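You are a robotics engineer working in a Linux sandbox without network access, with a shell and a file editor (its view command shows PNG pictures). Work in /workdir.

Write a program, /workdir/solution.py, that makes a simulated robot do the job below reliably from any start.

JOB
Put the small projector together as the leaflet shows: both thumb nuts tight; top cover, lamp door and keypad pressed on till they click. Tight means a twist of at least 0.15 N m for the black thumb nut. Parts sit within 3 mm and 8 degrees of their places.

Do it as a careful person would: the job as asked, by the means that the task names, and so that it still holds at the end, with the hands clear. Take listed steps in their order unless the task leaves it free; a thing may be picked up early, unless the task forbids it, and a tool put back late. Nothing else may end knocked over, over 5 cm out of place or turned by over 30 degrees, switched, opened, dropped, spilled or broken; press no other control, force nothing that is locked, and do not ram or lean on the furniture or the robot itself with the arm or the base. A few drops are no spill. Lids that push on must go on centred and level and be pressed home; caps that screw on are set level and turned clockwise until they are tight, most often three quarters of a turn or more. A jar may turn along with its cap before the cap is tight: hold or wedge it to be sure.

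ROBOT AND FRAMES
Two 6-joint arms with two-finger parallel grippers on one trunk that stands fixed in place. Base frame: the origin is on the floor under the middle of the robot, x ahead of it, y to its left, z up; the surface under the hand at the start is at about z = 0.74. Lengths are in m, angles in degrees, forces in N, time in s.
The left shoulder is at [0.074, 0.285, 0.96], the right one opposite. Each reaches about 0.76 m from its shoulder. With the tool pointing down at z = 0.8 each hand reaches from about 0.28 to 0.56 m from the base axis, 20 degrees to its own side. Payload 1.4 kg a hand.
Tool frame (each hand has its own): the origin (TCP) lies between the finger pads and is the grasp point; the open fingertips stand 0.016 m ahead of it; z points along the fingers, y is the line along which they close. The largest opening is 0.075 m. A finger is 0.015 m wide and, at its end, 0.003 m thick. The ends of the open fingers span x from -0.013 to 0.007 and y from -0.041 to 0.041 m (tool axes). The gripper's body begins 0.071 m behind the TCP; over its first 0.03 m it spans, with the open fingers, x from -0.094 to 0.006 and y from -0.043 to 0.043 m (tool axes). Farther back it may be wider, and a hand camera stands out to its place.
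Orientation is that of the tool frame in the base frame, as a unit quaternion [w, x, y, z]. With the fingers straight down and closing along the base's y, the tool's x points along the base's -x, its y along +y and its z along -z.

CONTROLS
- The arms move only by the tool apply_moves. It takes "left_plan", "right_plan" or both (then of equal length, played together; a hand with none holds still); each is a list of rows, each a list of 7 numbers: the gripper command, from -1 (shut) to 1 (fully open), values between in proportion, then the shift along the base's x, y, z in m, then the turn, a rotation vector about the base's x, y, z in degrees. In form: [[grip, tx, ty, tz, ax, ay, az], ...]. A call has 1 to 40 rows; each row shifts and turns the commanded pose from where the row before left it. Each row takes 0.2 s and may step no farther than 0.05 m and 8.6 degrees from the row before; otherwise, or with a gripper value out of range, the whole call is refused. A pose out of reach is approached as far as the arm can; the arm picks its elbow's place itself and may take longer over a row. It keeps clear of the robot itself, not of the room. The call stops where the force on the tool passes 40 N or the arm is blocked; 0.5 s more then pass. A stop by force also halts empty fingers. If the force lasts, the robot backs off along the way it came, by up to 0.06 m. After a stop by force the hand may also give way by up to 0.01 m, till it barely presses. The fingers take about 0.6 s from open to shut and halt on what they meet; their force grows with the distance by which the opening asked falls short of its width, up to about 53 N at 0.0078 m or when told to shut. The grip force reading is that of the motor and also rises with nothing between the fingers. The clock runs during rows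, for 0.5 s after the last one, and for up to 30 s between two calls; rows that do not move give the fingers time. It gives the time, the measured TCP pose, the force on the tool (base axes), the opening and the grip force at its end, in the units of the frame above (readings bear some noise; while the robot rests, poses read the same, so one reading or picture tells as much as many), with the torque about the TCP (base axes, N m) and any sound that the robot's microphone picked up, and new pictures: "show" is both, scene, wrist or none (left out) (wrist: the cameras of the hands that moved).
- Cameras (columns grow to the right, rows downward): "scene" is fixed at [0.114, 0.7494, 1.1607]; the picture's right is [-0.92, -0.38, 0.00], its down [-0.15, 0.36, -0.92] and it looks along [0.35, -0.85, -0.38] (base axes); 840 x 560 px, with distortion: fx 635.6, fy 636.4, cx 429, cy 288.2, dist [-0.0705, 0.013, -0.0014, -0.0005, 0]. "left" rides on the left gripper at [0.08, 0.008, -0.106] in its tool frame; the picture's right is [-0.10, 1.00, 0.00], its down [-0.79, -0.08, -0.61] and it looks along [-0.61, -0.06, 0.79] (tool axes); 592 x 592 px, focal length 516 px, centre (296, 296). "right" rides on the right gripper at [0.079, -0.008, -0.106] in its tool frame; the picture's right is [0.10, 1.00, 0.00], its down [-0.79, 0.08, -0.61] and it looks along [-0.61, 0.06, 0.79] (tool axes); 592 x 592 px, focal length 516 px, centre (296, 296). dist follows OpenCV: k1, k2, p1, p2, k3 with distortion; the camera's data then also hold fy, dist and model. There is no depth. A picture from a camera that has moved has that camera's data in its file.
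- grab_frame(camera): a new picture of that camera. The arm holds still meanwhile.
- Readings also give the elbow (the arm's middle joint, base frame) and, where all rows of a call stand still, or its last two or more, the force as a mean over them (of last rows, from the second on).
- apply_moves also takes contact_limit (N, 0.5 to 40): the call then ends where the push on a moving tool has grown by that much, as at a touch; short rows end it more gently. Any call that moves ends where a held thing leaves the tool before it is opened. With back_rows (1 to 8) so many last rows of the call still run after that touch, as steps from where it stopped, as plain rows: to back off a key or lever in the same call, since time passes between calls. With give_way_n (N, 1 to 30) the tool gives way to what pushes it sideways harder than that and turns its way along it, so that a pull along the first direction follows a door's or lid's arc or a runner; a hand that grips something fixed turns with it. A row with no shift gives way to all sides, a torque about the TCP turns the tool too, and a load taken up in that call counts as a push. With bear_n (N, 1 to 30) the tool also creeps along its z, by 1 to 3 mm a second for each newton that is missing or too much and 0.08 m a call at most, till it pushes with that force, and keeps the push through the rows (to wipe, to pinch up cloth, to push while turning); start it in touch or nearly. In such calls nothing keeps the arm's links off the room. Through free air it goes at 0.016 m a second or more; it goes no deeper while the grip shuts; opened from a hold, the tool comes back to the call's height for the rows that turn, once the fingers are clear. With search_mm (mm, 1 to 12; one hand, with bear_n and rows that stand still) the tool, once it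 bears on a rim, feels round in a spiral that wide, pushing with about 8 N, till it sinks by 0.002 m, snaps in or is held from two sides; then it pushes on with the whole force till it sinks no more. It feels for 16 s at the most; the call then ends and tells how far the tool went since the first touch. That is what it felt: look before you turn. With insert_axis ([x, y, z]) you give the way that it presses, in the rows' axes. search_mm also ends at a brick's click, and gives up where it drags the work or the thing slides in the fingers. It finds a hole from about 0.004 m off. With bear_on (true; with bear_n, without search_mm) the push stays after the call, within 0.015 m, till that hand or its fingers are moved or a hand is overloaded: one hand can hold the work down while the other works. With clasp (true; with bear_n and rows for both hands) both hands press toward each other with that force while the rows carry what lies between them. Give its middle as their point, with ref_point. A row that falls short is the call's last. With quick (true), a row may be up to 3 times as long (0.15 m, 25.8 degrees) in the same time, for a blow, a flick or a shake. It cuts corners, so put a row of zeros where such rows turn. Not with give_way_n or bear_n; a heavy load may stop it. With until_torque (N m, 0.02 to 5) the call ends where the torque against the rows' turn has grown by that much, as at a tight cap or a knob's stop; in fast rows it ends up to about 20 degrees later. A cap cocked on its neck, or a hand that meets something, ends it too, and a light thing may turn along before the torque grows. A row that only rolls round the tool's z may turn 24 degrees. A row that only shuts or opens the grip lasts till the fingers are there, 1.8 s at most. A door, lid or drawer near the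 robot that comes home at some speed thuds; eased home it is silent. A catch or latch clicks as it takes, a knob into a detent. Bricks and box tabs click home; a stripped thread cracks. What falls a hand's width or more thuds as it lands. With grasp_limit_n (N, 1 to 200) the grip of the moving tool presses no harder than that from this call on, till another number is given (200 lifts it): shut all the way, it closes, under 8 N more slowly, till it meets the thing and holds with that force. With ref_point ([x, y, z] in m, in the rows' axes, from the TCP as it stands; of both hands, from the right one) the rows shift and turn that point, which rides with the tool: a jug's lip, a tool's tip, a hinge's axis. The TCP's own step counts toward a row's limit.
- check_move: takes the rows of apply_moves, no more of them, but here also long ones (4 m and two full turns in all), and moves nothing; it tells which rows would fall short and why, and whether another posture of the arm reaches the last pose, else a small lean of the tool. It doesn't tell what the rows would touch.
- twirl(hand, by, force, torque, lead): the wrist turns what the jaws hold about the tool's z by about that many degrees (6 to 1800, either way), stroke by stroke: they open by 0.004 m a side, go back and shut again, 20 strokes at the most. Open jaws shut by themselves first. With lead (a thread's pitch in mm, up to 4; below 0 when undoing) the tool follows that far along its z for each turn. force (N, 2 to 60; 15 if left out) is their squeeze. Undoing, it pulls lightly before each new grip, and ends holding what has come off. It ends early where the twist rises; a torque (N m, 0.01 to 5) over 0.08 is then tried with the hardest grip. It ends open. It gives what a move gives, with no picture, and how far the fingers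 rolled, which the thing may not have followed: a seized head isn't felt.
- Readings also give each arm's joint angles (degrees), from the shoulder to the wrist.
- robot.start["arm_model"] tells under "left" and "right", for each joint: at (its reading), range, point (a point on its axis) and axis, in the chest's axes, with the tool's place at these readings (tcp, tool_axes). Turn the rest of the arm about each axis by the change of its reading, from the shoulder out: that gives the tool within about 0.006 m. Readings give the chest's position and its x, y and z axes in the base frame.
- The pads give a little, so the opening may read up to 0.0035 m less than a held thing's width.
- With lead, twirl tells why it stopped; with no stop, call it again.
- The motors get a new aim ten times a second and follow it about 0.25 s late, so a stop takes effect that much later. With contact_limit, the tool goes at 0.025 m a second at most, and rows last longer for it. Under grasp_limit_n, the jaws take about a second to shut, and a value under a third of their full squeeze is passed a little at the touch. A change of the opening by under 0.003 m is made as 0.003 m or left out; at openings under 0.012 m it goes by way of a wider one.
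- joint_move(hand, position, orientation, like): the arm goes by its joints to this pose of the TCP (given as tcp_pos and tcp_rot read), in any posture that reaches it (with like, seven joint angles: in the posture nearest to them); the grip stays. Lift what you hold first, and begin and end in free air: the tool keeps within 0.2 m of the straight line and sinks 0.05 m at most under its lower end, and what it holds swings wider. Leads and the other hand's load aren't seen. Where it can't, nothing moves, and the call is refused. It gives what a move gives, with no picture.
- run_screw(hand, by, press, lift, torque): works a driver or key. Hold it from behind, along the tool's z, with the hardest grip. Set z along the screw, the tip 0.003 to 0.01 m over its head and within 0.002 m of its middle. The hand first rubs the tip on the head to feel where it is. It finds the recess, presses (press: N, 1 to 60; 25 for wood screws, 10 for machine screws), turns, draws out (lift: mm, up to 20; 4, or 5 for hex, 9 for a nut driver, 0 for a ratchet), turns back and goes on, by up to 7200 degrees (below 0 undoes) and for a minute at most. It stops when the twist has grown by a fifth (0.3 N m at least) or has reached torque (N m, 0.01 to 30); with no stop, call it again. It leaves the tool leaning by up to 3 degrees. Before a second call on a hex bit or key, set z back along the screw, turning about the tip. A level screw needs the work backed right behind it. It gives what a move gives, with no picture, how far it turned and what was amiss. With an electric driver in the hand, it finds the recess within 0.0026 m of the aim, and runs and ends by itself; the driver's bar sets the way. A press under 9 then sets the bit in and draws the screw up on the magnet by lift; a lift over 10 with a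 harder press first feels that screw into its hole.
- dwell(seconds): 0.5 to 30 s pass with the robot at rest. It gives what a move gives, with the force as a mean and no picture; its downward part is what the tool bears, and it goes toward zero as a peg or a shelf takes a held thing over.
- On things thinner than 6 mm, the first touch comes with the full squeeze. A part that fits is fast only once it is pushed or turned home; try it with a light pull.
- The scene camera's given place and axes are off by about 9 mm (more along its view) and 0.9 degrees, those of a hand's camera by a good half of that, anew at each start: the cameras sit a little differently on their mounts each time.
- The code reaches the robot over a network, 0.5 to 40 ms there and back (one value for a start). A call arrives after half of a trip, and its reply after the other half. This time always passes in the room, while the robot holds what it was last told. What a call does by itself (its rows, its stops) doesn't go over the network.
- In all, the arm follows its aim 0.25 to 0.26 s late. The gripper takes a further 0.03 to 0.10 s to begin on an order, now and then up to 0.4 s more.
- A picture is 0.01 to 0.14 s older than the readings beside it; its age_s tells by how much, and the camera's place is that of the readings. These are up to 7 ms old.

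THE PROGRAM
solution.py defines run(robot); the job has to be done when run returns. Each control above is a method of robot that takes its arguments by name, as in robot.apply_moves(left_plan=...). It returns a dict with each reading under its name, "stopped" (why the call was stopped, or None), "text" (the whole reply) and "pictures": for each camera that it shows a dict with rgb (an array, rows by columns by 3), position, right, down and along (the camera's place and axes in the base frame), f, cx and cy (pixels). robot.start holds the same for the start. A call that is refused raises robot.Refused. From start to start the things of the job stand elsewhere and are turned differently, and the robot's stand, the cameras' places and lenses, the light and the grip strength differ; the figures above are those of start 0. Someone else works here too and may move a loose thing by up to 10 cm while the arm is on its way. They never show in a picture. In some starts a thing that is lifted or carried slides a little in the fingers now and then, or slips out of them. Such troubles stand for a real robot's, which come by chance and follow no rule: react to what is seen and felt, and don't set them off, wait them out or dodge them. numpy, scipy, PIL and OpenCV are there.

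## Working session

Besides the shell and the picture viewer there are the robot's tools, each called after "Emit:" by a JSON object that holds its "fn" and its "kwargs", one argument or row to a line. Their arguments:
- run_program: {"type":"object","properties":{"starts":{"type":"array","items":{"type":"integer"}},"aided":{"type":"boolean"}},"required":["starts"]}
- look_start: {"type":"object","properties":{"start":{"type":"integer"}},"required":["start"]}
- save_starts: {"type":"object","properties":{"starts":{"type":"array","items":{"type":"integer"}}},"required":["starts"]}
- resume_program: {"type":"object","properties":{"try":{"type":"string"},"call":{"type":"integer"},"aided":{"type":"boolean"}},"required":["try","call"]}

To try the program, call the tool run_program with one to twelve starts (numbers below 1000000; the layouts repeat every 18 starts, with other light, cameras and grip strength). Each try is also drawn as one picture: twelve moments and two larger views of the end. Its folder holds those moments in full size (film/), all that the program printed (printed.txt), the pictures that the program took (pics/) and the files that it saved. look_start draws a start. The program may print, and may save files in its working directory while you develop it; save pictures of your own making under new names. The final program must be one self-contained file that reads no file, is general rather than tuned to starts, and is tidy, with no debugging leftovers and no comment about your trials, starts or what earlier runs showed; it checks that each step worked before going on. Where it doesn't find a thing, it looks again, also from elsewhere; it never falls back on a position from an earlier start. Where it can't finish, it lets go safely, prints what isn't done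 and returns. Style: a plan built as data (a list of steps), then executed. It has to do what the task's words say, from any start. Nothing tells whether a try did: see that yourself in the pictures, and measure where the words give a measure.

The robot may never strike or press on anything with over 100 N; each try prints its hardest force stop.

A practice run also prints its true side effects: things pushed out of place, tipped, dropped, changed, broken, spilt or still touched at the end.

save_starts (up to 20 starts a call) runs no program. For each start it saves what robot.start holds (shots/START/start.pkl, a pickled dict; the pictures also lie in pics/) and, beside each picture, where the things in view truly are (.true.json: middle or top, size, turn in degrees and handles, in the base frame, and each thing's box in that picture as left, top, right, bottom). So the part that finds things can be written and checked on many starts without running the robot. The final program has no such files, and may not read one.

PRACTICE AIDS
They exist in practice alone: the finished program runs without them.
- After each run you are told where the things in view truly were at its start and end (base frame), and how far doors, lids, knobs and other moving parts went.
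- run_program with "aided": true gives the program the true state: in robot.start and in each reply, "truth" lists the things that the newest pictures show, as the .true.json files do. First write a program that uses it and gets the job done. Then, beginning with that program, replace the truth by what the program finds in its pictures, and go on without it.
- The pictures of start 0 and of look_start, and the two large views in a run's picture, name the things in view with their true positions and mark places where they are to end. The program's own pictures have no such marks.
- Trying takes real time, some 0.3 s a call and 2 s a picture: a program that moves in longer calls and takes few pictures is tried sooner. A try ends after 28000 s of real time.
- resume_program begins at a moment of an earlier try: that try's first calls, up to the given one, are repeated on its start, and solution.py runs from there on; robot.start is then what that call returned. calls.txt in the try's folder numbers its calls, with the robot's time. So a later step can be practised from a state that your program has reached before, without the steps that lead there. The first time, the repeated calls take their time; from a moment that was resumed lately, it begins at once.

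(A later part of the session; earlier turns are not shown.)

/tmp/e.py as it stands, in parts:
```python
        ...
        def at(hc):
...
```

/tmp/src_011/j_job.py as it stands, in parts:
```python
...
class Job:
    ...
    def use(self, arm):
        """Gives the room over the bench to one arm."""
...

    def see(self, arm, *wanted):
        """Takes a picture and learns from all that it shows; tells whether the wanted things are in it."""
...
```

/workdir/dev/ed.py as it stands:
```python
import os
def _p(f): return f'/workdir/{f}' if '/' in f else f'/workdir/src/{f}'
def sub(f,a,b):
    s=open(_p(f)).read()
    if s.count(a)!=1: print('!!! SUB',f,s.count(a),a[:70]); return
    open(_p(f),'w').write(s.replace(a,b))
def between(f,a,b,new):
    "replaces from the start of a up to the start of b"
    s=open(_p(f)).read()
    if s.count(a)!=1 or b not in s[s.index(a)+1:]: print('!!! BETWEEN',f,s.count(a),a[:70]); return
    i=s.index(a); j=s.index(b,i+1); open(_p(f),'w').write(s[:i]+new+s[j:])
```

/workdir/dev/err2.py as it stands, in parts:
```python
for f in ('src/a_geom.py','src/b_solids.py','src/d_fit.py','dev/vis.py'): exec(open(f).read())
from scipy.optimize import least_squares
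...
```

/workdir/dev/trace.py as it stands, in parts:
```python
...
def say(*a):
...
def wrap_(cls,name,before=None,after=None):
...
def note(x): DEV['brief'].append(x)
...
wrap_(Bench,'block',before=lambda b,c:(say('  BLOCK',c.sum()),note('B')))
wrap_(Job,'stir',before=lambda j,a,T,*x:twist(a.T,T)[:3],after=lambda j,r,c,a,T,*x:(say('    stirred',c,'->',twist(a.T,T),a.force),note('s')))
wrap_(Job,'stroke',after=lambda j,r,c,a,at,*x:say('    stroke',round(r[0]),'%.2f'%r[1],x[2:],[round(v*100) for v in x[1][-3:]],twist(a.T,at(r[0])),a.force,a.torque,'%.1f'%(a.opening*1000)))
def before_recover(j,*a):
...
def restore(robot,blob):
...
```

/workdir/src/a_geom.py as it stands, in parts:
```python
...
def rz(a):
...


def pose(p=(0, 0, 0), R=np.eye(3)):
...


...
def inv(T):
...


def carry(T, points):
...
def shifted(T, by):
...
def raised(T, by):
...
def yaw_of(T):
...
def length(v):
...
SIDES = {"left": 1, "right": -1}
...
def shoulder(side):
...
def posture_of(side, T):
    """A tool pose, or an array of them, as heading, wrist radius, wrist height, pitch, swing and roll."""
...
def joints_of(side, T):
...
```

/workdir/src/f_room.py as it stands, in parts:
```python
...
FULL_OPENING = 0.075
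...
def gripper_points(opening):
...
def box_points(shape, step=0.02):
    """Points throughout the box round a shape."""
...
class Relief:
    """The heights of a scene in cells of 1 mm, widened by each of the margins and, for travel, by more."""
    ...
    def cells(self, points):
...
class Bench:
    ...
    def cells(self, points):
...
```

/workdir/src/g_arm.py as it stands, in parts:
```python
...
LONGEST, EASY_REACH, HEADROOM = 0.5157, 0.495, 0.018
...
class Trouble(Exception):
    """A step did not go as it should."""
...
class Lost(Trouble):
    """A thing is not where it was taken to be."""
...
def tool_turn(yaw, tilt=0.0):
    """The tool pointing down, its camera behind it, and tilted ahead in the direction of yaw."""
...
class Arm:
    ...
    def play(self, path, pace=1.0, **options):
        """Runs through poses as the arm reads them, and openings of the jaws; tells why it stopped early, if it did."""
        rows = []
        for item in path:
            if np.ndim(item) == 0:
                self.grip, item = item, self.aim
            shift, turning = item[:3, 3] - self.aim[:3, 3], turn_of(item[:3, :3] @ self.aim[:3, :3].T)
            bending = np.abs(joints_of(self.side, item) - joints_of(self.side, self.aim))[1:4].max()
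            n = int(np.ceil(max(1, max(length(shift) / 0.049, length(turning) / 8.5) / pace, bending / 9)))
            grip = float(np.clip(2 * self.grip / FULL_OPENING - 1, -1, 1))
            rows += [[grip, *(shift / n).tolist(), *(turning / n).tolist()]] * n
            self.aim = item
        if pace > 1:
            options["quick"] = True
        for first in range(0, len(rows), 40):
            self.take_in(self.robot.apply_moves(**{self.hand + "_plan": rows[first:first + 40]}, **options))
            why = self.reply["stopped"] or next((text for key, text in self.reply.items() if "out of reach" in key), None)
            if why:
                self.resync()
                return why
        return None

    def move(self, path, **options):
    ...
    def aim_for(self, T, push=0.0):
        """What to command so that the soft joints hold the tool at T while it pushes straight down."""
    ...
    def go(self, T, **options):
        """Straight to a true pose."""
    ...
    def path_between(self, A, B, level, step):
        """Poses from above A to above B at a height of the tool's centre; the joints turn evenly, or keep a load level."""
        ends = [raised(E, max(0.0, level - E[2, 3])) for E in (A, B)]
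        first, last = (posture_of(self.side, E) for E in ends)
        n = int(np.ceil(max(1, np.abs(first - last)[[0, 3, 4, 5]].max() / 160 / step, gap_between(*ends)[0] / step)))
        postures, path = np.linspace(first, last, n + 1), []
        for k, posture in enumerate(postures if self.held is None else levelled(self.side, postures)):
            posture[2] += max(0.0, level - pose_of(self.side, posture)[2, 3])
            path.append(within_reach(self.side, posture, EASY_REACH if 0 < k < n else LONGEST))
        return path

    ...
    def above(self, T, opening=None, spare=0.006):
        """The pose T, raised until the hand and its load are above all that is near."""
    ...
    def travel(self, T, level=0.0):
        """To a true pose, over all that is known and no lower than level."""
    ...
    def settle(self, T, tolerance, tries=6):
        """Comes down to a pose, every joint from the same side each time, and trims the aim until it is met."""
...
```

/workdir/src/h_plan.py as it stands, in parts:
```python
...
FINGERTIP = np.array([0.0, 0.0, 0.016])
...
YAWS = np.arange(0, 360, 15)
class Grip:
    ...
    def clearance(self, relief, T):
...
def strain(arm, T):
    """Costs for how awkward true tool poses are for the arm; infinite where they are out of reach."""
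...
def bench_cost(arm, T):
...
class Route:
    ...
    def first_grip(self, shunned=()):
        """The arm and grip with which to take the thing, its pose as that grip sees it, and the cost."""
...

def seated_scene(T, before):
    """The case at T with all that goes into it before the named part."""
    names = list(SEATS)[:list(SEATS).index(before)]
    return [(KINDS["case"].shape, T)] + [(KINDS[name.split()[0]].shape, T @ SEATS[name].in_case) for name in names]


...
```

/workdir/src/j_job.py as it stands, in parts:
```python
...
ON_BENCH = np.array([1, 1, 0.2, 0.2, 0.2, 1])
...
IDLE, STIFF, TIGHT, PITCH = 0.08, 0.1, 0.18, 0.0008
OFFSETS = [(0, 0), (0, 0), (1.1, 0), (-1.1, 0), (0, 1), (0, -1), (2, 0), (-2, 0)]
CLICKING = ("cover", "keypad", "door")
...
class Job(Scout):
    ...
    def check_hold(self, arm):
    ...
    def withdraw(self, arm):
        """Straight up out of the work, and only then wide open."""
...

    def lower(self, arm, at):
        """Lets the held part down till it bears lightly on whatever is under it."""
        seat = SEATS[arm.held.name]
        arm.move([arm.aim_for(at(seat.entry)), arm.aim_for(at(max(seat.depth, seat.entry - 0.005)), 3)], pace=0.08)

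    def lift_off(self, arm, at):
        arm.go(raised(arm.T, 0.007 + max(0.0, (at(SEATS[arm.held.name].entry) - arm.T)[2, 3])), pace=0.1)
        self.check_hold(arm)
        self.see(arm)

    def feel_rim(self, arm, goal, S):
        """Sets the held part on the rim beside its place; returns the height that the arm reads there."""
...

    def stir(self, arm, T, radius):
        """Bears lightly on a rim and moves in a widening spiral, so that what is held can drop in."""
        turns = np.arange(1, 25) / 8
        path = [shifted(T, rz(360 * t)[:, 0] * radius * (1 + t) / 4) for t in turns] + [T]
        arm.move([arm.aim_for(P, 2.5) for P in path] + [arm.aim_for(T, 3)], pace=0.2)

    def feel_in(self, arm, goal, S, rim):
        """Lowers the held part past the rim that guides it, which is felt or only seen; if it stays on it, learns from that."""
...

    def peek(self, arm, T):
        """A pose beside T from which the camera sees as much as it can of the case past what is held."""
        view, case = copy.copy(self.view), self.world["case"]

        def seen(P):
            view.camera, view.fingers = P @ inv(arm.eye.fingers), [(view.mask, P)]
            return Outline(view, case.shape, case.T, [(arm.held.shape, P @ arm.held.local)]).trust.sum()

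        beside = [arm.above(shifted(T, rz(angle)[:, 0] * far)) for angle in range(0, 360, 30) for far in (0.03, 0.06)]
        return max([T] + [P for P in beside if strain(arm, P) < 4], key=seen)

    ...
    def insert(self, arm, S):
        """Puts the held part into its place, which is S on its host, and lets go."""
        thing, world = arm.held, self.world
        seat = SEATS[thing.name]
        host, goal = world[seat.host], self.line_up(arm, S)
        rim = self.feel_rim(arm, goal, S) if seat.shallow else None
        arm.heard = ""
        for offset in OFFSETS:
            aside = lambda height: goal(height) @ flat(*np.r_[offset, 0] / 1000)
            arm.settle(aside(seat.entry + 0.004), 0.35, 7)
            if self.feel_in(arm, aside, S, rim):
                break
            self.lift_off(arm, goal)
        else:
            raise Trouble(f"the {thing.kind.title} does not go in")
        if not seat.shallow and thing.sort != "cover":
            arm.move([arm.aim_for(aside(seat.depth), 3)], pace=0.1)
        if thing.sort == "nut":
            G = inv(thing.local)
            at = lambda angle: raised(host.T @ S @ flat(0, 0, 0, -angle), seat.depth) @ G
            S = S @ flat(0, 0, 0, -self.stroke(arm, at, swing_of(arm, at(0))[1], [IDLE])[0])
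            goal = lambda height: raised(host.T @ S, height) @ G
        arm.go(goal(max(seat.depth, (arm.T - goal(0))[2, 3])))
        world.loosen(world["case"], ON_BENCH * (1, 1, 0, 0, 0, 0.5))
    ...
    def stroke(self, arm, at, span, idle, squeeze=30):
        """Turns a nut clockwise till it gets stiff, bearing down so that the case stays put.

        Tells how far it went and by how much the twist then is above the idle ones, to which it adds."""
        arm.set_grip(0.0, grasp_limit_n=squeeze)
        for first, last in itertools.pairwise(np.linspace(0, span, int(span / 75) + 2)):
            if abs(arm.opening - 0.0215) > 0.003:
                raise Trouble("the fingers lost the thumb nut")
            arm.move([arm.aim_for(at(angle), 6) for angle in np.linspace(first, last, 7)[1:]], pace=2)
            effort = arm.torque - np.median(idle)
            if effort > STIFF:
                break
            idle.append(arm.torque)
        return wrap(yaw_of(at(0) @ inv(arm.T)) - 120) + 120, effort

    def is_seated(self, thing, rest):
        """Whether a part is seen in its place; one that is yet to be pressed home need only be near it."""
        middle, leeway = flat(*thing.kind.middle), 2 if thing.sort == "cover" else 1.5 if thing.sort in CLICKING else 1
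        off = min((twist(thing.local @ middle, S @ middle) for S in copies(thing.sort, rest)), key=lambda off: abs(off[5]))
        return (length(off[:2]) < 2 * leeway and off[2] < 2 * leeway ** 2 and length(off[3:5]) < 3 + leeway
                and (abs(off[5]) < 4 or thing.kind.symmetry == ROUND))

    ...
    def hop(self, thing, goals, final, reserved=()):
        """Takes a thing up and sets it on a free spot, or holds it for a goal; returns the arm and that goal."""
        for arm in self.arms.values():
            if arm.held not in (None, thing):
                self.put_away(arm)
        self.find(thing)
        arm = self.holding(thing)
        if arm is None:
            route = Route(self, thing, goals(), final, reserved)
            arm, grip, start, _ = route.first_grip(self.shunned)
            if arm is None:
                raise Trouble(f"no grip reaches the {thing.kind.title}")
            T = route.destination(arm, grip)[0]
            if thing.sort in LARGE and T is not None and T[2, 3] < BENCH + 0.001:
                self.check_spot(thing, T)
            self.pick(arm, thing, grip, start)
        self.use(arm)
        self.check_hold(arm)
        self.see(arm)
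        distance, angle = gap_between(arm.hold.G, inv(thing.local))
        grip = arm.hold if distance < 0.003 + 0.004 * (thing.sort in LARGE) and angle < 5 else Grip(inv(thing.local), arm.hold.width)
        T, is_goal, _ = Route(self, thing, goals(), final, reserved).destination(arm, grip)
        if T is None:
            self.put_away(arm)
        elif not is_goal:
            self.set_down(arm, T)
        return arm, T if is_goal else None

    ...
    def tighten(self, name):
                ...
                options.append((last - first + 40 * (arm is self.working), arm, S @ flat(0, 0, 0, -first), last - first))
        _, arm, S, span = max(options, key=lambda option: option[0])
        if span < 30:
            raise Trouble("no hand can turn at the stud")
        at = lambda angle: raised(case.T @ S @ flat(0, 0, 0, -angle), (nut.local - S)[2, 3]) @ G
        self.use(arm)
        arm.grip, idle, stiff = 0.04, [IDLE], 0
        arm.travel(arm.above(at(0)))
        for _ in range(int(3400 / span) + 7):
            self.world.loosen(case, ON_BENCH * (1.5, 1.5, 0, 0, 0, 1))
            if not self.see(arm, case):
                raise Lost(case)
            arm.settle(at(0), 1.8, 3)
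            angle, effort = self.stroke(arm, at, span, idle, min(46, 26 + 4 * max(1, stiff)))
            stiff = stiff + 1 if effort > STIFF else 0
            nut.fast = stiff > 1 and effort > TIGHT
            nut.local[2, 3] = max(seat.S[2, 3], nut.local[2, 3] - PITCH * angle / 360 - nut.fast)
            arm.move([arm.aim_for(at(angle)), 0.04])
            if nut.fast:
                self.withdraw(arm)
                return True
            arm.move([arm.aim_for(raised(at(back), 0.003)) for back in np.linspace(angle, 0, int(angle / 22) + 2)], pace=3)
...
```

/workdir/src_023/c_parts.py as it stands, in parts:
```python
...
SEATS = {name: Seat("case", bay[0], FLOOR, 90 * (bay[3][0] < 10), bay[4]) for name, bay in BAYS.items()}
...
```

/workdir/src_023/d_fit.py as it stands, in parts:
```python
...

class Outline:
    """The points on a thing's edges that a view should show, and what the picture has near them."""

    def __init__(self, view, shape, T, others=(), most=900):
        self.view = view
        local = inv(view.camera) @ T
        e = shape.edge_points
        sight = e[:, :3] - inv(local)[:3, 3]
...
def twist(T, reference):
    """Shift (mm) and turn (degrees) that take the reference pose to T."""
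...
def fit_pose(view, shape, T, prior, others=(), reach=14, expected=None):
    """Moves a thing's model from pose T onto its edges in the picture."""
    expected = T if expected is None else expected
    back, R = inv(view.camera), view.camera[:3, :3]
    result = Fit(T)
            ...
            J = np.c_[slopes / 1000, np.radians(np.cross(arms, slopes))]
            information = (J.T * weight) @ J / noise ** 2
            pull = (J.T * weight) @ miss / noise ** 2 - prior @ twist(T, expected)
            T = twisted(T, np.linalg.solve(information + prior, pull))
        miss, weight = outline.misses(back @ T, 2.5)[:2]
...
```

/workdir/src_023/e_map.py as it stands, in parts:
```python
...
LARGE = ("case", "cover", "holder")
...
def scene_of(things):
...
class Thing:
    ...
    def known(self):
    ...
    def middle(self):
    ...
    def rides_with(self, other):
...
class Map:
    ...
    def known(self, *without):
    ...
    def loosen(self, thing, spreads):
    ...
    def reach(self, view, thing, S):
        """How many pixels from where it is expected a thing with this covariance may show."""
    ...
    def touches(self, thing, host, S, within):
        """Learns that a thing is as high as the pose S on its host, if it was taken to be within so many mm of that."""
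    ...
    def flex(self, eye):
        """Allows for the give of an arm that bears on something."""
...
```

```bash
cd /workdir; cat > /tmp/p1.py <<'E'
exec(open('dev/ed.py').read())
D='d_fit.py'
sub(D,'''            information = (J.T * weight) @ J / noise ** 2
            pull = (J.T * weight) @ miss / noise ** 2 - prior @ twist(T, expected)
''','''            weighted = (J - weight @ J / (weight.sum() + (noise / SWELL) ** 2)).T * weight / noise ** 2
            information, pull = weighted @ J, weighted @ miss - prior @ twist(T, expected)
''')
sub(D,'''    """Moves a thing's model from pose T onto its edges in the picture."""''','''    """Moves a thing's model from pose T onto its edges in the picture, all of which may show a little too far out or in."""''')
sub(D,"class Outline:","SWELL = 0.6\n\n\nclass Outline:")
G='g_arm.py'
sub(G,'''            bending = np.abs(joints_of(self.side, item) - joints_of(self.side, self.aim))[1:4].max()
            n = int(np.ceil(max(1, max(length(shift) / 0.049, length(turning) / 8.5) / pace, bending / 9)))
''','''            q = np.array([joints_of(self.side, T) for T in (item, self.aim)])
            bending = np.ptp(q, axis=0)[1:4].max() / np.clip((q[:, 2].min() - 25) / 4, 1.2, 9)
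            n = int(np.ceil(max(1, max(length(shift) / 0.049, length(turning) / 8.5) / pace, bending)))
''')
sub(G,'''        postures, path = np.linspace(first, last, n + 1), []
''','''        postures, path = np.linspace(first, last, n + 1), []
        stretch = {k: np.clip(length(posture_of(self.side, E)[1:3]), EASY_REACH, LONGEST) for k, E in ((0, A), (n, B))}
''')
sub(G,"EASY_REACH if 0 < k < n else LONGEST))","stretch.get(k, EASY_REACH)))")
J='j_job.py'
between(J,"    def stir(","    def peek(",'''    def feel_in(self, arm, goal, rim):
        """Lowers the held part onto the rim that guides it, which is felt or only seen; tells whether it went past."""
        self.lower(arm, goal)
        sunk = (goal(SEATS[arm.held.name].entry) - arm.T)[2, 3] > 0.0032 if rim is None else rim - arm.read[2, 3] > 0.0016
        return sunk and length((goal(0) - arm.T)[:2, 3]) < 0.0045

    def seek(self, arm, goal, S):
        """Tries spot after spot round its place till the held part sinks in; returns the way down there."""
        thing, world = arm.held, self.world
        seat, host = SEATS[thing.name], world[SEATS[thing.name].host]
        rim = self.feel_rim(arm, goal, S) if seat.shallow else None
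        arm.heard = ""
        for k, offset in enumerate(OFFSETS):
            aside = lambda height: shifted(goal(height), offset)
            arm.settle(aside(seat.entry + 0.003), *((0.6, 2) if k else (0.4, 5)))
            if self.feel_in(arm, aside, rim) or thing.sort == "cover":
                return aside
            if k % 6 == 0:
                world.flex(arm.eye)
                world.loosen(world["case"], ON_BENCH * (1, 1, 0, 0, 0, 0.5))
                self.see(arm, thing, host)
                world.touches(thing, host, raised(S, seat.entry), 2.5)
            self.lift_off(arm, goal, k % 3 == 0)
        raise Trouble(f"the {thing.kind.title} does not go in")

''')
between(J,"        rim = self.feel_rim(arm, goal, S) if seat.shallow else None\n        arm.heard = \"\"\n        for offset in","        if not seat.shallow and","        aside = self.seek(arm, goal, S)\n")
sub(J,"OFFSETS = [(0, 0), (0, 0), (1.1, 0), (-1.1, 0), (0, 1), (0, -1), (2, 0), (-2, 0)]","OFFSETS = [rz(137.5 * k)[:, 0] * 0.00055 * max(0, k - 1) ** 0.5 for k in range(22)]")
sub(J,"arm.aim_for(at(seat.entry)), arm.aim_for(at(max(seat.depth, seat.entry - 0.005)), 3)]","arm.aim_for(at(seat.entry - 0.002)), arm.aim_for(at(max(seat.depth, seat.entry - 0.005)), 3)]")
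sub(J,'''    def lift_off(self, arm, at):
        arm.go(raised(arm.T, 0.007 +''','''    def lift_off(self, arm, at, look=True):
        arm.go(raised(arm.T, 0.006 +''')
sub(J,"pace=0.1)\n        self.check_hold(arm)\n        self.see(arm)\n","pace=0.1)\n        self.check_hold(arm)\n        if look:\n            self.see(arm)\n")
sub(J,"off[2] < 2 * leeway ** 2","off[2] < 0.5 + 2 * leeway ** 2")
sub(J,'''            arm.move([arm.aim_for(at(angle), 6) for angle in np.linspace(first, last, 7)[1:]], pace=2)
            effort = arm.torque - np.median(idle)
            if effort > STIFF:
''','''            stopped = arm.play([arm.aim_for(at(angle), 6) for angle in np.linspace(first, last, 7)[1:]], pace=2)
            effort = (STIFF + TIGHT) / 2 if stopped else arm.torque - np.median(idle)
            if effort > STIFF:
''')
sub(J,"self.stroke(arm, at, span, idle, min","self.stroke(arm, at, min(span, 25) if stiff else span, idle, min")
sub(J,"range(int(3400 / span) + 7)","range(int(3400 / span) + 10)")
sub(J,'''    def lower(self, arm, at):''','''    def rake(self, thing):
        """Draws a thing that no grip reaches to a better place, with the shut fingertips on its top."""
        arm, G, shift = best_rake(self, thing)
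        self.use(arm)
        arm.grip = FULL_OPENING
        arm.travel(arm.above(thing.T @ G, FULL_OPENING))
        if not self.see(arm, thing):
            raise Lost(thing)
        T, arm.grip = thing.T @ G, 0.0
        arm.settle(raised(T, 0.01), 2.0, 2)
        self.world.loosen(thing, ON_BENCH * (3, 3, 0, 0, 0, 8))
        arm.move([arm.aim_for(shifted(T, shift * share), push) for share, push in ((0, 0), (0, 4), (1, 4), (1, 0))], pace=0.08)
        thing.local = shifted(thing.T, (arm.T - T)[:3, 3] * (1, 1, 0))
        self.withdraw(arm)
        if not self.see(arm, thing):
            raise Lost(thing)

    def lower(self, arm, at):''')
sub(J,'''            arm, grip, start, _ = route.first_grip(self.shunned)
            if arm is None:
                raise Trouble(f"no grip reaches the {thing.kind.title}")
''','''            arm, grip, start, cost = route.first_grip(self.shunned)
            if arm is None or cost > 22 and thing.parent is None and thing.sort not in LARGE and thing.hops < 2:
                thing.hops += 0.5
                self.rake(thing)
                return None, None
''')
H='h_plan.py'
sub(H,'''def seated_scene(''','''def best_rake(job, thing):
    """The arm, its pose in a thing's frame, and the shift by which to draw the thing out of a crowd or into reach."""
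    scene = scene_of(t for t in job.world.known(thing) if not t.rides_with(thing))
    own, relief, room = Relief([(thing.shape, thing.T)]), Relief(scene), job.bench.room(scene)
    foot, hand, options = carry(thing.T, box_points(thing.shape, 0.012)), gripper_points(0.0), []

    def drawback(shift):
        margin = min(room[job.bench.cells(foot + shift * share)].min() for share in (0.5, 1))
        far = min(length((thing.middle + shift - shoulder(side))[:2]) for side in SIDES.values())
        return np.inf if margin < 0.004 else 0.02 / min(margin, 0.02) + max(0.0, far - 0.6) / 0.004

    shift = min((rz(angle)[:, 0] * far for angle in YAWS for far in (0.02, 0.035)), key=drawback)
    ways = [(0, 0, yaw) for yaw in (-60, 0, 60)] + [(tilt, roll, 0) for tilt in range(30, 73, 6) for roll in (-100, -85, 0, 85, 100)]
    for arm, (tilt, roll, yaw), beyond in itertools.product(job.arms.values(), ways, (0.014, 0.007, 0)):
        out = thing.middle - shoulder(arm.side)
        R = tool_turn(np.degrees(np.arctan2(out[1], out[0])) + yaw, tilt) @ rz(roll)
        T = pose(thing.middle - shift / length(shift) * beyond - R @ FINGERTIP, R)
        tips = carry(T, hand[hand[:, 2] > -0.01])
        T = raised(T, np.max(own.layers[0][own.cells(tips)] - tips[:, 2]))
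        if T[2, 3] > thing.middle[2] and all(relief.clearance(carry(shifted(T, by - (0, 0, 0.002)), hand)) for by in (shift * 0, shift)):
            options.append((max(bench_cost(arm, T), bench_cost(arm, shifted(T, shift))) - beyond / 0.005, arm, inv(thing.T) @ T))
    cost, arm, G = min(options, key=lambda option: option[0], default=(np.inf, None, None))
    if thing.parent is not None or not np.isfinite(cost + drawback(shift)):
        raise Trouble(f"no grip reaches the {thing.kind.title}")
    return arm, G, shift


def seated_scene(''')
T='dev/trace.py'
between(T,"wrap_(Job,'stir'","wrap_(Job,'stroke'","wrap_(Job,'rake',before=lambda j,t:(say('  RAKE',t.name,t.T[:3,3]*1000,yaw_of(t.T)),note('R')),after=lambda j,r,c,t:say('  raked',t.T[:3,3]*1000,yaw_of(t.T)))\n")
E
python /tmp/p1.py; cat > /tmp/t.py <<'E'
exec(open('dev/all.py').read()); exec(open('dev/trace.py').read())
class R: pass
job,_=restore(R(),open('runs/025_start14/state5.pkl','rb').read())
t=job.world['lamp']; arm,G,s=best_rake(job,t); T=t.T@G
print(arm.hand,(carry(T,FINGERTIP)-t.T[:3,3])*1000,s*1000,posture_of(-1,T)*(1,1000,1000,1,1,1),strain(arm,T),arm.eye.numbers[:12])
E
python /tmp/t.py; echo "DEV['stop']=8" > /tmp/e.py; ./mkr.sh 25 14 5 dev/trace.py /tmp/e.py
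```

```text
right [-0.   0.  50.9] [-30.3  17.5   0. ] [  0.6 509.9 -47.8  30.1  -3.6 -97.9] 3.903171565744347 [-0.2  0.6 -0.6  0.3  1.3  0.   0.1  1.9  0.4 -2.  -0.  -0.3]
runs/025_start14 t 301.9 [['200', '301.9', 's', 'apply_moves'], ['201', '301.9', 's', 'grab_frame']]
```

```bash
cd /workdir && ls && wc -l src/*.py && ls runs | tail -8
```

```text
case_fit.pkl
case_fit2.pkl
crop.py
d0
d1
dev
err.pkl
kin0.py
layouts.txt
mk.sh
mkr.sh
mont.py
pics
runs
shots
shots0.pkl
shots1.pkl
shots6.pkl
shots8.pkl
solution.py
src
src_023
start0
t.py
v
   148 src/a_geom.py
   105 src/b_solids.py
   186 src/c_parts.py
   256 src/d_fit.py
   167 src/e_find.py
   311 src/e_map.py
   161 src/f_room.py
   263 src/g_arm.py
   411 src/h_plan.py
   222 src/i_scout.py
   391 src/j_job.py
    65 src/k_run.py
  2686 total
023_start3
023_start4
023_start6
024_start4
025_start1
025_start14
025_start3
025_start6
```

Emit:
{"fn": "resume_program", "kwargs": {
  "try": "025_start14",
  "call": 201
}}

```text
start 14: the program ran to its end; ended at 846 s after 338 calls; force stops 1, the hardest at 43 N; side effects: none; picture: runs/026_start14/film.png
truly, at the start (base frame, m): projector bottom case middle [0.669, 0.039, 0.764], turned 173.0 degrees; optical unit middle [0.486, 0.009, 0.761], turned -137.0 degrees; colour wheel cassette middle [0.475, -0.255, 0.771], turned 0.0 degrees; lamp cartridge middle [0.808, -0.338, 0.764], turned 147.0 degrees; exhaust fan middle [0.596, -0.176, 0.765], turned 49.0 degrees; lamp blower middle [0.722, -0.367, 0.748], turned 175.0 degrees; ballast card middle [0.508, -0.389, 0.758], turned -62.0 degrees; mains board middle [0.755, -0.174, 0.752], turned -116.0 degrees; small loudspeaker middle [0.428, -0.083, 0.755], turned -42.0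 degrees; pleated filter middle [0.475, -0.171, 0.769], turned 0.0 degrees; video board middle [0.535, 0.228, 0.748], turned -79.0 degrees; board spacer middle [0.535, -0.129, 0.752], turned -91.0 degrees; board spacer middle [0.434, 0.133, 0.752], turned -59.0 degrees; black thumb nut middle [0.505, 0.108, 0.749], turned -86.0 degrees; black thumb nut middle [0.529, 0.35, 0.749], turned -51.0 degrees; projector top cover middle [0.686, 0.284, 0.761], turned -101.0 degrees
truly, at the end (base frame, m): projector bottom case middle [0.479, -0.495, 0.764], turned 90.0 degrees; optical unit middle [0.525, -0.459, 0.769], turned 90.0 degrees; colour wheel cassette middle [0.507, -0.502, 0.771], turned -179.0 degrees; lamp cartridge middle [0.513, -0.541, 0.772], turned 91.0 degrees; exhaust fan middle [0.51, -0.583, 0.773], turned -180.0 degrees; lamp blower middle [0.451, -0.561, 0.756], turned 90.0 degrees; ballast card middle [0.416, -0.555, 0.766], turned 90.0 degrees; mains board middle [0.443, -0.475, 0.76], turned -89.0 degrees; small loudspeaker middle [0.428, -0.083, 0.755], turned -42.0 degrees; video board middle [0.535, 0.228, 0.748], turned -79.0 degrees; board spacer middle [0.535, -0.129, 0.752], turned -91.0 degrees; board spacer middle [0.434, 0.133, 0.752], turned -59.0 degrees; black thumb nut middle [0.505, 0.108, 0.749], turned -86.0 degrees; black thumb nut middle [0.529, 0.35, 0.749], turned -51.0 degrees; projector top cover middle [0.686, 0.284, 0.761], turned -101.0 degrees; lamp door middle [0.452, 0.385, 0.749], turned -67.0 degrees
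FAILED fit the filter stopped for the test
 5:RgTFRgTFRgTFRgTFRgTFRgTFRgTFhBThTh 6:h 8:TgTFh | step 99 real 690 cpu 36
```

```bash
cd /workdir && cat runs/026_start14/printed.txt | head -40; wc -l runs/026_start14/trace.txt; cut -c1-220 runs/026_start14/trace.txt | head -150
```

```text
FAILED fit the filter stopped for the test
 5:RgTFRgTFRgTFRgTFRgTFRgTFRgTFhBThTh 6:h 8:TgTFh | step 99 real 690 cpu 36
184 runs/026_start14/trace.txt
 301.9 STEP 5 fit the lamp call 0
 301.9   RAKE lamp [ 812.5 -347.4  739.7] -33.151943859828485
 309.2     see#0 lamp 0.91/434 d3.2,0.1
 312.7     settled [ 1.2 -1.5  1.6  0.1 -0.7  0.2] 4s
 328.7   FORGET lamp
 328.7     see#1 mains 0.96/151 d1.0,0.1 | lamp 0.12/500 d5.1,4.6 REJ | lamp~ 0.09/334 s10 d17.8,9.0 REJ | blower 0.77/94 d0.5,0.0
 328.7   TROUBLE the lamp is not where it was
 328.7   RECOVER lamp
 330.1   FIND case ['lamp']
 335.5     scan#2 right blower:2.5 holder:2.5 optics:1.5 mains:1.5 case:2.3 lamp:2.2 | missing 0
 335.5   RAKE lamp [ 813.  -346.8  740. ] 149.21499871747264
 343.2     see#3 lamp 0.91/451 d2.4,0.2
 347.0     settled [ 0.3  0.9  0.2 -0.1 -0.1 -0.1] 4s
 361.8   FORGET lamp
 361.8     see#4 mains 0.95/155 d0.1,0.0 | lamp 0.12/518 d5.0,0.7 REJ | lamp~ 0.09/335 s11 d18.4,10.3 REJ | blower 0.83/97 d0.3,0.0
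 361.8   TROUBLE the lamp is not where it was
 361.8   RECOVER lamp
 363.3   FIND case ['lamp']
 368.6     scan#5 right blower:2.5 holder:2.5 optics:1.5 mains:1.5 case:2.3 lamp:2.2 | missing 0
 368.6   RAKE lamp [ 812.6 -346.7  740. ] 149.59662197367223
 375.6     see#6 lamp 0.92/447 d2.1,0.1
 380.2     settled [-1.2 -0.6 -3.3  0.   0.1  0.2] 5s
 395.2   FORGET lamp
 395.2     see#7 mains 1.00/146 d0.1,0.0 | lamp 0.13/497 d1.0,1.0 REJ | lamp~ 0.13/498 d1.0,1.1 REJ | blower 0.70/42 d0.1,0.0
 395.2   TROUBLE the lamp is not where it was
 395.2   RECOVER lamp
 396.6   FIND case ['lamp']
 401.9     scan#8 right blower:2.5 holder:2.5 optics:1.5 mains:1.5 case:2.3 lamp:2.2 | missing 0
 401.9   RAKE lamp [ 811.1 -346.   740. ] 149.47320789800233
 409.0     see#9 lamp 0.91/445 d1.9,0.1
 413.7     settled [-0.1  0.2 -1.1 -0.3 -0.   0.3] 5s
 427.9   FORGET lamp
 427.9     see#10 mains 0.97/187 d0.2,0.0 | lamp 0.12/485 d5.2,2.8 REJ | lamp~ 0.09/367 s10 d17.6,10.2 REJ | blower 0.81/109 d0.3,0.0
 427.9   TROUBLE the lamp is not where it was
 427.9   RECOVER lamp
 429.3   FIND case ['lamp']
 434.6     scan#11 right blower:2.5 holder:2.5 optics:1.5 mains:1.5 case:2.3 lamp:2.2 | missing 0
 434.6   RAKE lamp [ 811.3 -346.3  740. ] 150.11876895423774
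 441.4     see#12 lamp 0.91/477 d1.9,0.1
 443.1     settled [ 1.6  0.2 -0.1 -0.1  0.1  0.1] 2s
 457.5   FORGET lamp
 457.5     see#13 mains 0.95/175 d0.1,0.0 | lamp 0.12/482 d5.8,3.3 REJ | lamp~ 0.09/364 s11 d18.7,10.8 REJ | blower 0.77/92 d0.1,0.0
 457.5   TROUBLE the lamp is not where it was
 457.5   RECOVER lamp
 459.0   FIND case ['lamp']
 464.2     scan#14 right blower:2.5 holder:2.5 optics:1.5 mains:1.5 case:2.3 lamp:2.2 | missing 0
 464.2   RAKE lamp [ 811.8 -346.5  740. ] 151.07347849172356
 471.2     see#15 lamp 0.92/439 d1.6,0.1
 475.7     settled [-1.5 -0.4 -3.8  0.1  0.4  0.2] 4s
 490.6   FORGET lamp
 490.6     see#16 mains 0.96/182 d0.1,0.0 | lamp 0.12/482 d2.9,1.0 REJ | lamp~ 0.09/356 s12 d19.1,11.4 REJ | blower 0.82/99 d0.2,0.0
 490.6   TROUBLE the lamp is not where it was
 490.6   RECOVER lamp
 492.2   FIND case ['lamp']
 497.4     scan#17 right blower:2.5 holder:2.5 optics:1.5 mains:1.5 case:2.3 lamp:2.2 | missing 0
 497.4   RAKE lamp [ 810.4 -345.8  740. ] -28.943022457884766
 504.3     see#18 lamp 0.92/422 d1.5,0.1
 508.4     settled [ 0.2  0.1 -2.4 -0.3  0.   0.1] 4s
 523.3   FORGET lamp
 523.3     see#19 mains 0.97/171 d0.1,0.0 | lamp 0.12/484 d3.2,0.2 REJ | lamp~ 0.09/352 s12 d19.2,11.0 REJ | blower 0.82/87 d0.1,0.0
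 523.3   TROUBLE the lamp is not where it was
 523.3   RECOVER lamp
 525.0   FIND case ['lamp']
 530.2     scan#20 right blower:2.5 holder:2.5 optics:1.5 mains:1.5 case:2.3 lamp:2.2 | missing 0
 530.2   PICK lamp right at [ 808.3 -345. ] tilt 62 w 46 SKEW 54
 539.0     see#21 lamp 0.83/445 d1.3,0.6
 542.5     settled [-0.1  0.3  2.1  0.1 -0.3  0.5] 4s
 544.0     descended [ 1.2  1.8  2.6  0.  -0.3  0.2]
 545.5     closed 47.5 27.1
 546.5     see#22 lamp 0.81/429 d3.4,7.4 | blower 0.49/146 d2.1,0.1
 546.5   SET lamp [ 616. -288.] 180 lean 0
 556.9     see#23 lamp 0.80/429 d0.5,0.3 | mains 0.95/344 d1.8,0.2 | blower 0.81/300 d0.7,0.1
 560.0     settled [-0.1 -0.7  0.9  0.  -0.4 -0. ] 3s
 562.1     descended [-1.5 -0.8 -7.1  0.1 -0.2 -0.1]
 562.1   BLOCK 169
 562.1   TROUBLE the lamp does not come down to the bench
 562.1   RECOVER None
 563.4     see#24 lamp 0.81/434 d0.2,0.0 | holder 0.33/46 d0.6,0.1 REJ | mains 0.95/265 d0.8,0.1 | blower 0.79/177 d1.1,0.1
 563.4   SET lamp [ 640. -168.] 165 lean 0
 567.5     see#25 lamp 0.83/440 d0.2,0.1 | mains 0.80/778 d1.7,0.1
 571.8       ! apply_moves {} {'stopped': 'stopped in row 3 (right hand): the force on the tool passed its limit at 43 N (the readings are from after the stop); the commanded pose is now the measured one'}
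 571.8   TROUBLE stopped in row 3 (right hand): the force on the tool passed its limit at 43 N (the readings are from after the stop); the commanded pose is now the measured one
 571.8   RECOVER None
 572.9     see#26 lamp 0.80/422 d0.2,0.1 | mains 0.66/418 d2.1,0.2 | filter 0.91/35 d1.4,0.2 | spacer 1 1.00/49 s32 d1.0,0.3
 572.9   SET lamp [ 640. -144.] 165 lean 0
 575.4     see#27 lamp 0.83/440 d0.1,0.2 | mains 0.81/811 d2.1,0.2
 578.7     settled [ 0.3 -0.5 -0.1 -0.2  0.2 -0.1] 3s
 579.9     descended [-1.3 -0.5 -0.5 -0.2  0.4 -0. ]
 583.2     see#28 mains 0.76/494 d1.4,0.1 | lamp 0.79/361 d1.8,0.4
 583.2   PICK lamp right at [ 641.1 -142.1] tilt 32 w 46 
 590.5     see#29 mains 0.85/796 d1.2,0.1 | lamp 0.89/498 d0.8,0.2
 594.4     settled [-0.   0.7 -2.4  0.1 -0.  -0.1] 4s
 596.2     descended [-0.4  1.   0.5  0.1 -0.1 -0.1]
 597.5     closed 45.6 28.2
 598.3     see#30 lamp 0.75/488 d0.3,0.1 | mains 0.76/201 d1.1,0.1
 598.3   INSERT lamp right tilt 32
 604.2     see#31 lamp 0.48/453 d0.1,0.1 | case 0.87/900 d1.3,0.1
 609.0     settled [-0.5  0.8 -1.5  0.1  0.1  0.2] 5s
 609.0     see#32 lamp 0.41/327 d0.0,0.2 REJ | lamp~ 0.40/327 d0.1,0.8 REJ | case 0.87/537 d0.7,0.1
 617.1     settled [-0.3 -0.2  0.3 -0.2 -0.1 -0.3] 8s
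 619.1     felt True [-0.7  0.6 -0.6  0.2 -0.1 -0.1] [2.5, 0.6, 3.8] z 780.6
 623.7     see#33 case 0.86/775 d0.7,0.1 | lamp 0.70/323 d0.8,0.7
 623.7     seated [-0.3  0.3  0.7 -0.   0.7  0.3]
 623.7 STEP 6 fit the blower call 192
 623.7   PICK blower right at [ 726.4 -374.7] tilt 50 w 46 
 630.6     see#34 blower 0.83/479 d1.6,0.3
 635.4     settled [ 0.7  0.2  0.4  0.1 -0.4  0. ] 5s
 636.3     descended [ 2.7  0.2  4.9 -0.  -1.   0.1]
 637.4     closed 45.4 25.4
 638.5     see#35 blower 0.58/164 d0.4,0.2
 638.5   SET blower [472.  24.] -120 lean 0
 644.6     see#36 blower 0.83/160 d0.1,0.1 | cover 0.78/178 d1.6,0.1 | door 0.90/421 d1.1,0.1 | ballast 0.68/154 d0.3,0.0 | keypad 0.91/47 d0.4,0.0 | nut 2 0.93/59 d0.3,0.1 | spacer 2 0.75/102 d0.1,0.3
 647.9     settled [ 1.5  0.9  0.7 -0.1 -0.5 -0.2] 3s
 649.0     descended [ 1.2  0.9  0.  -0.1 -0.5 -0.3]
 652.2     see#37 cover 0.68/225 d2.2,0.2 | video 0.90/363 d0.3,0.0 | door 0.85/213 d0.2,0.0 | ballast 0.65/129 d0.5,0.1 | blower 0.78/448 d0.7,0.2 | keypad 0.81/77 d0.1,0.0 | speaker 0.88/76 d0.5,0.1 | nut 1 0.92/45 d0.
 652.2   PICK blower right at [470.   23.5] tilt 18 w 46 
 657.1     see#38 cover 0.91/79 d3.4,0.3 | video 0.93/711 d0.4,0.1 | ballast 1.00/73 d0.4,0.0 | blower 0.90/522 d0.4,0.0 | nut 1 0.97/43 d0.2,0.3 | nut 2 0.99/138 d0.1,0.1
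 661.9     settled [-0.2 -0.7  1.7 -0.1  0.2 -0.1] 5s
 662.8     descended [ 0.1 -0.3 -1.1 -0.1  0.2 -0.1]
 664.1     closed 45.4 26.7
 665.0     see#39 blower 0.79/433 d0.4,0.7 | video 0.93/581 d1.9,0.1 | ballast 0.86/216 d0.6,0.1 | nut 2 0.99/147 d0.1,0.1
 665.0   INSERT blower right tilt 18
 671.5     see#40 blower 0.82/417 d0.2,0.2 | case 0.93/755 d0.6,0.1
 676.3     settled [ 0.5 -0.5 -0.3 -0.3 -0.4 -0.2] 5s
 676.3     see#41 blower 0.78/415 d0.1,0.1 | case 0.86/560 d0.8,0.1
 684.2     settled [-0.3  1.8 -1.4  0.   0.2  0.1] 8s
 685.9     felt True [ 0.1  0.5 -0.2  0.1  0.1  0.2] [-1.6, -0.6, 3.2] z 771.8
 690.7     see#42 case 0.87/729 d0.8,0.1 | blower 0.78/429 d0.5,0.6
 690.7     seated [ 0.   0.4  0.3 -0.   0.6  0.1]
 690.7 STEP 7 fit the ballast card call 241
 690.7   PICK ballast right at [471.6 -73.5] tilt 0 w 12 
 704.0     see#43 holder 0.38/98 d0.3,0.1 REJ | ballast 0.89/333 d1.6,0.4 | speaker 0.83/286 d0.6,0.1
 707.8     settled [-0.4  0.2 -2.1 -0.   0.3  0. ] 4s
 709.7     descended [-1.5 -0.2  1.   0.1  0.3  0. ]
 711.2     closed 11.5 24.5
 712.3     see#44 ballast 0.74/293 d1.3,0.4 | holder 0.01/115 d0.2,0.0 REJ | holder~ 0.52/86 d4.1,2.4 | speaker 0.83/295 s17 d2.4,0.2 | spacer 2 0.90/33 d1.6,0.5
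 712.3   INSERT ballast right tilt -0
 721.9     see#45 ballast 0.75/282 d0.2,0.1 | case 0.97/601 d0.8,0.1
 727.3     settled [ 0.6  1.1  0.3 -0.  -0.1 -0.1] 5s
 727.3     see#46 ballast 0.67/284 d0.1,0.2 | case 0.96/615 d0.6,0.0
 736.1     settled [ 0.7  0.5 -2.1  0.   0.2  0.3] 9s
 738.4     felt True [-0.9 -0.9 -2.1 -0.1  0.5 -0. ] [-1.4, 2.1, -0.2] z 783.9
 743.7     see#47 case 0.95/671 d0.1,0.0 | ballast 0.61/313 d1.2,0.8
 743.7     seated [ 0.3 -0.  -1.1 -0.4 -0.7 -0. ]
 743.7 STEP 8 fit the mains board call 271
 743.7   PICK mains right at [ 760.1 -181.2] tilt 56 w 13 
 750.2     see#48 mains 0.64/726 d0.7,0.1
 753.6     settled [ 0.7  0.1 -0.9 -0.1 -0.   0.1] 3s
 755.3     descended [ -7.5  -0.1 -11.5  -0.4   2.4   0.3]
 756.6     closed 0.0 43.6
```

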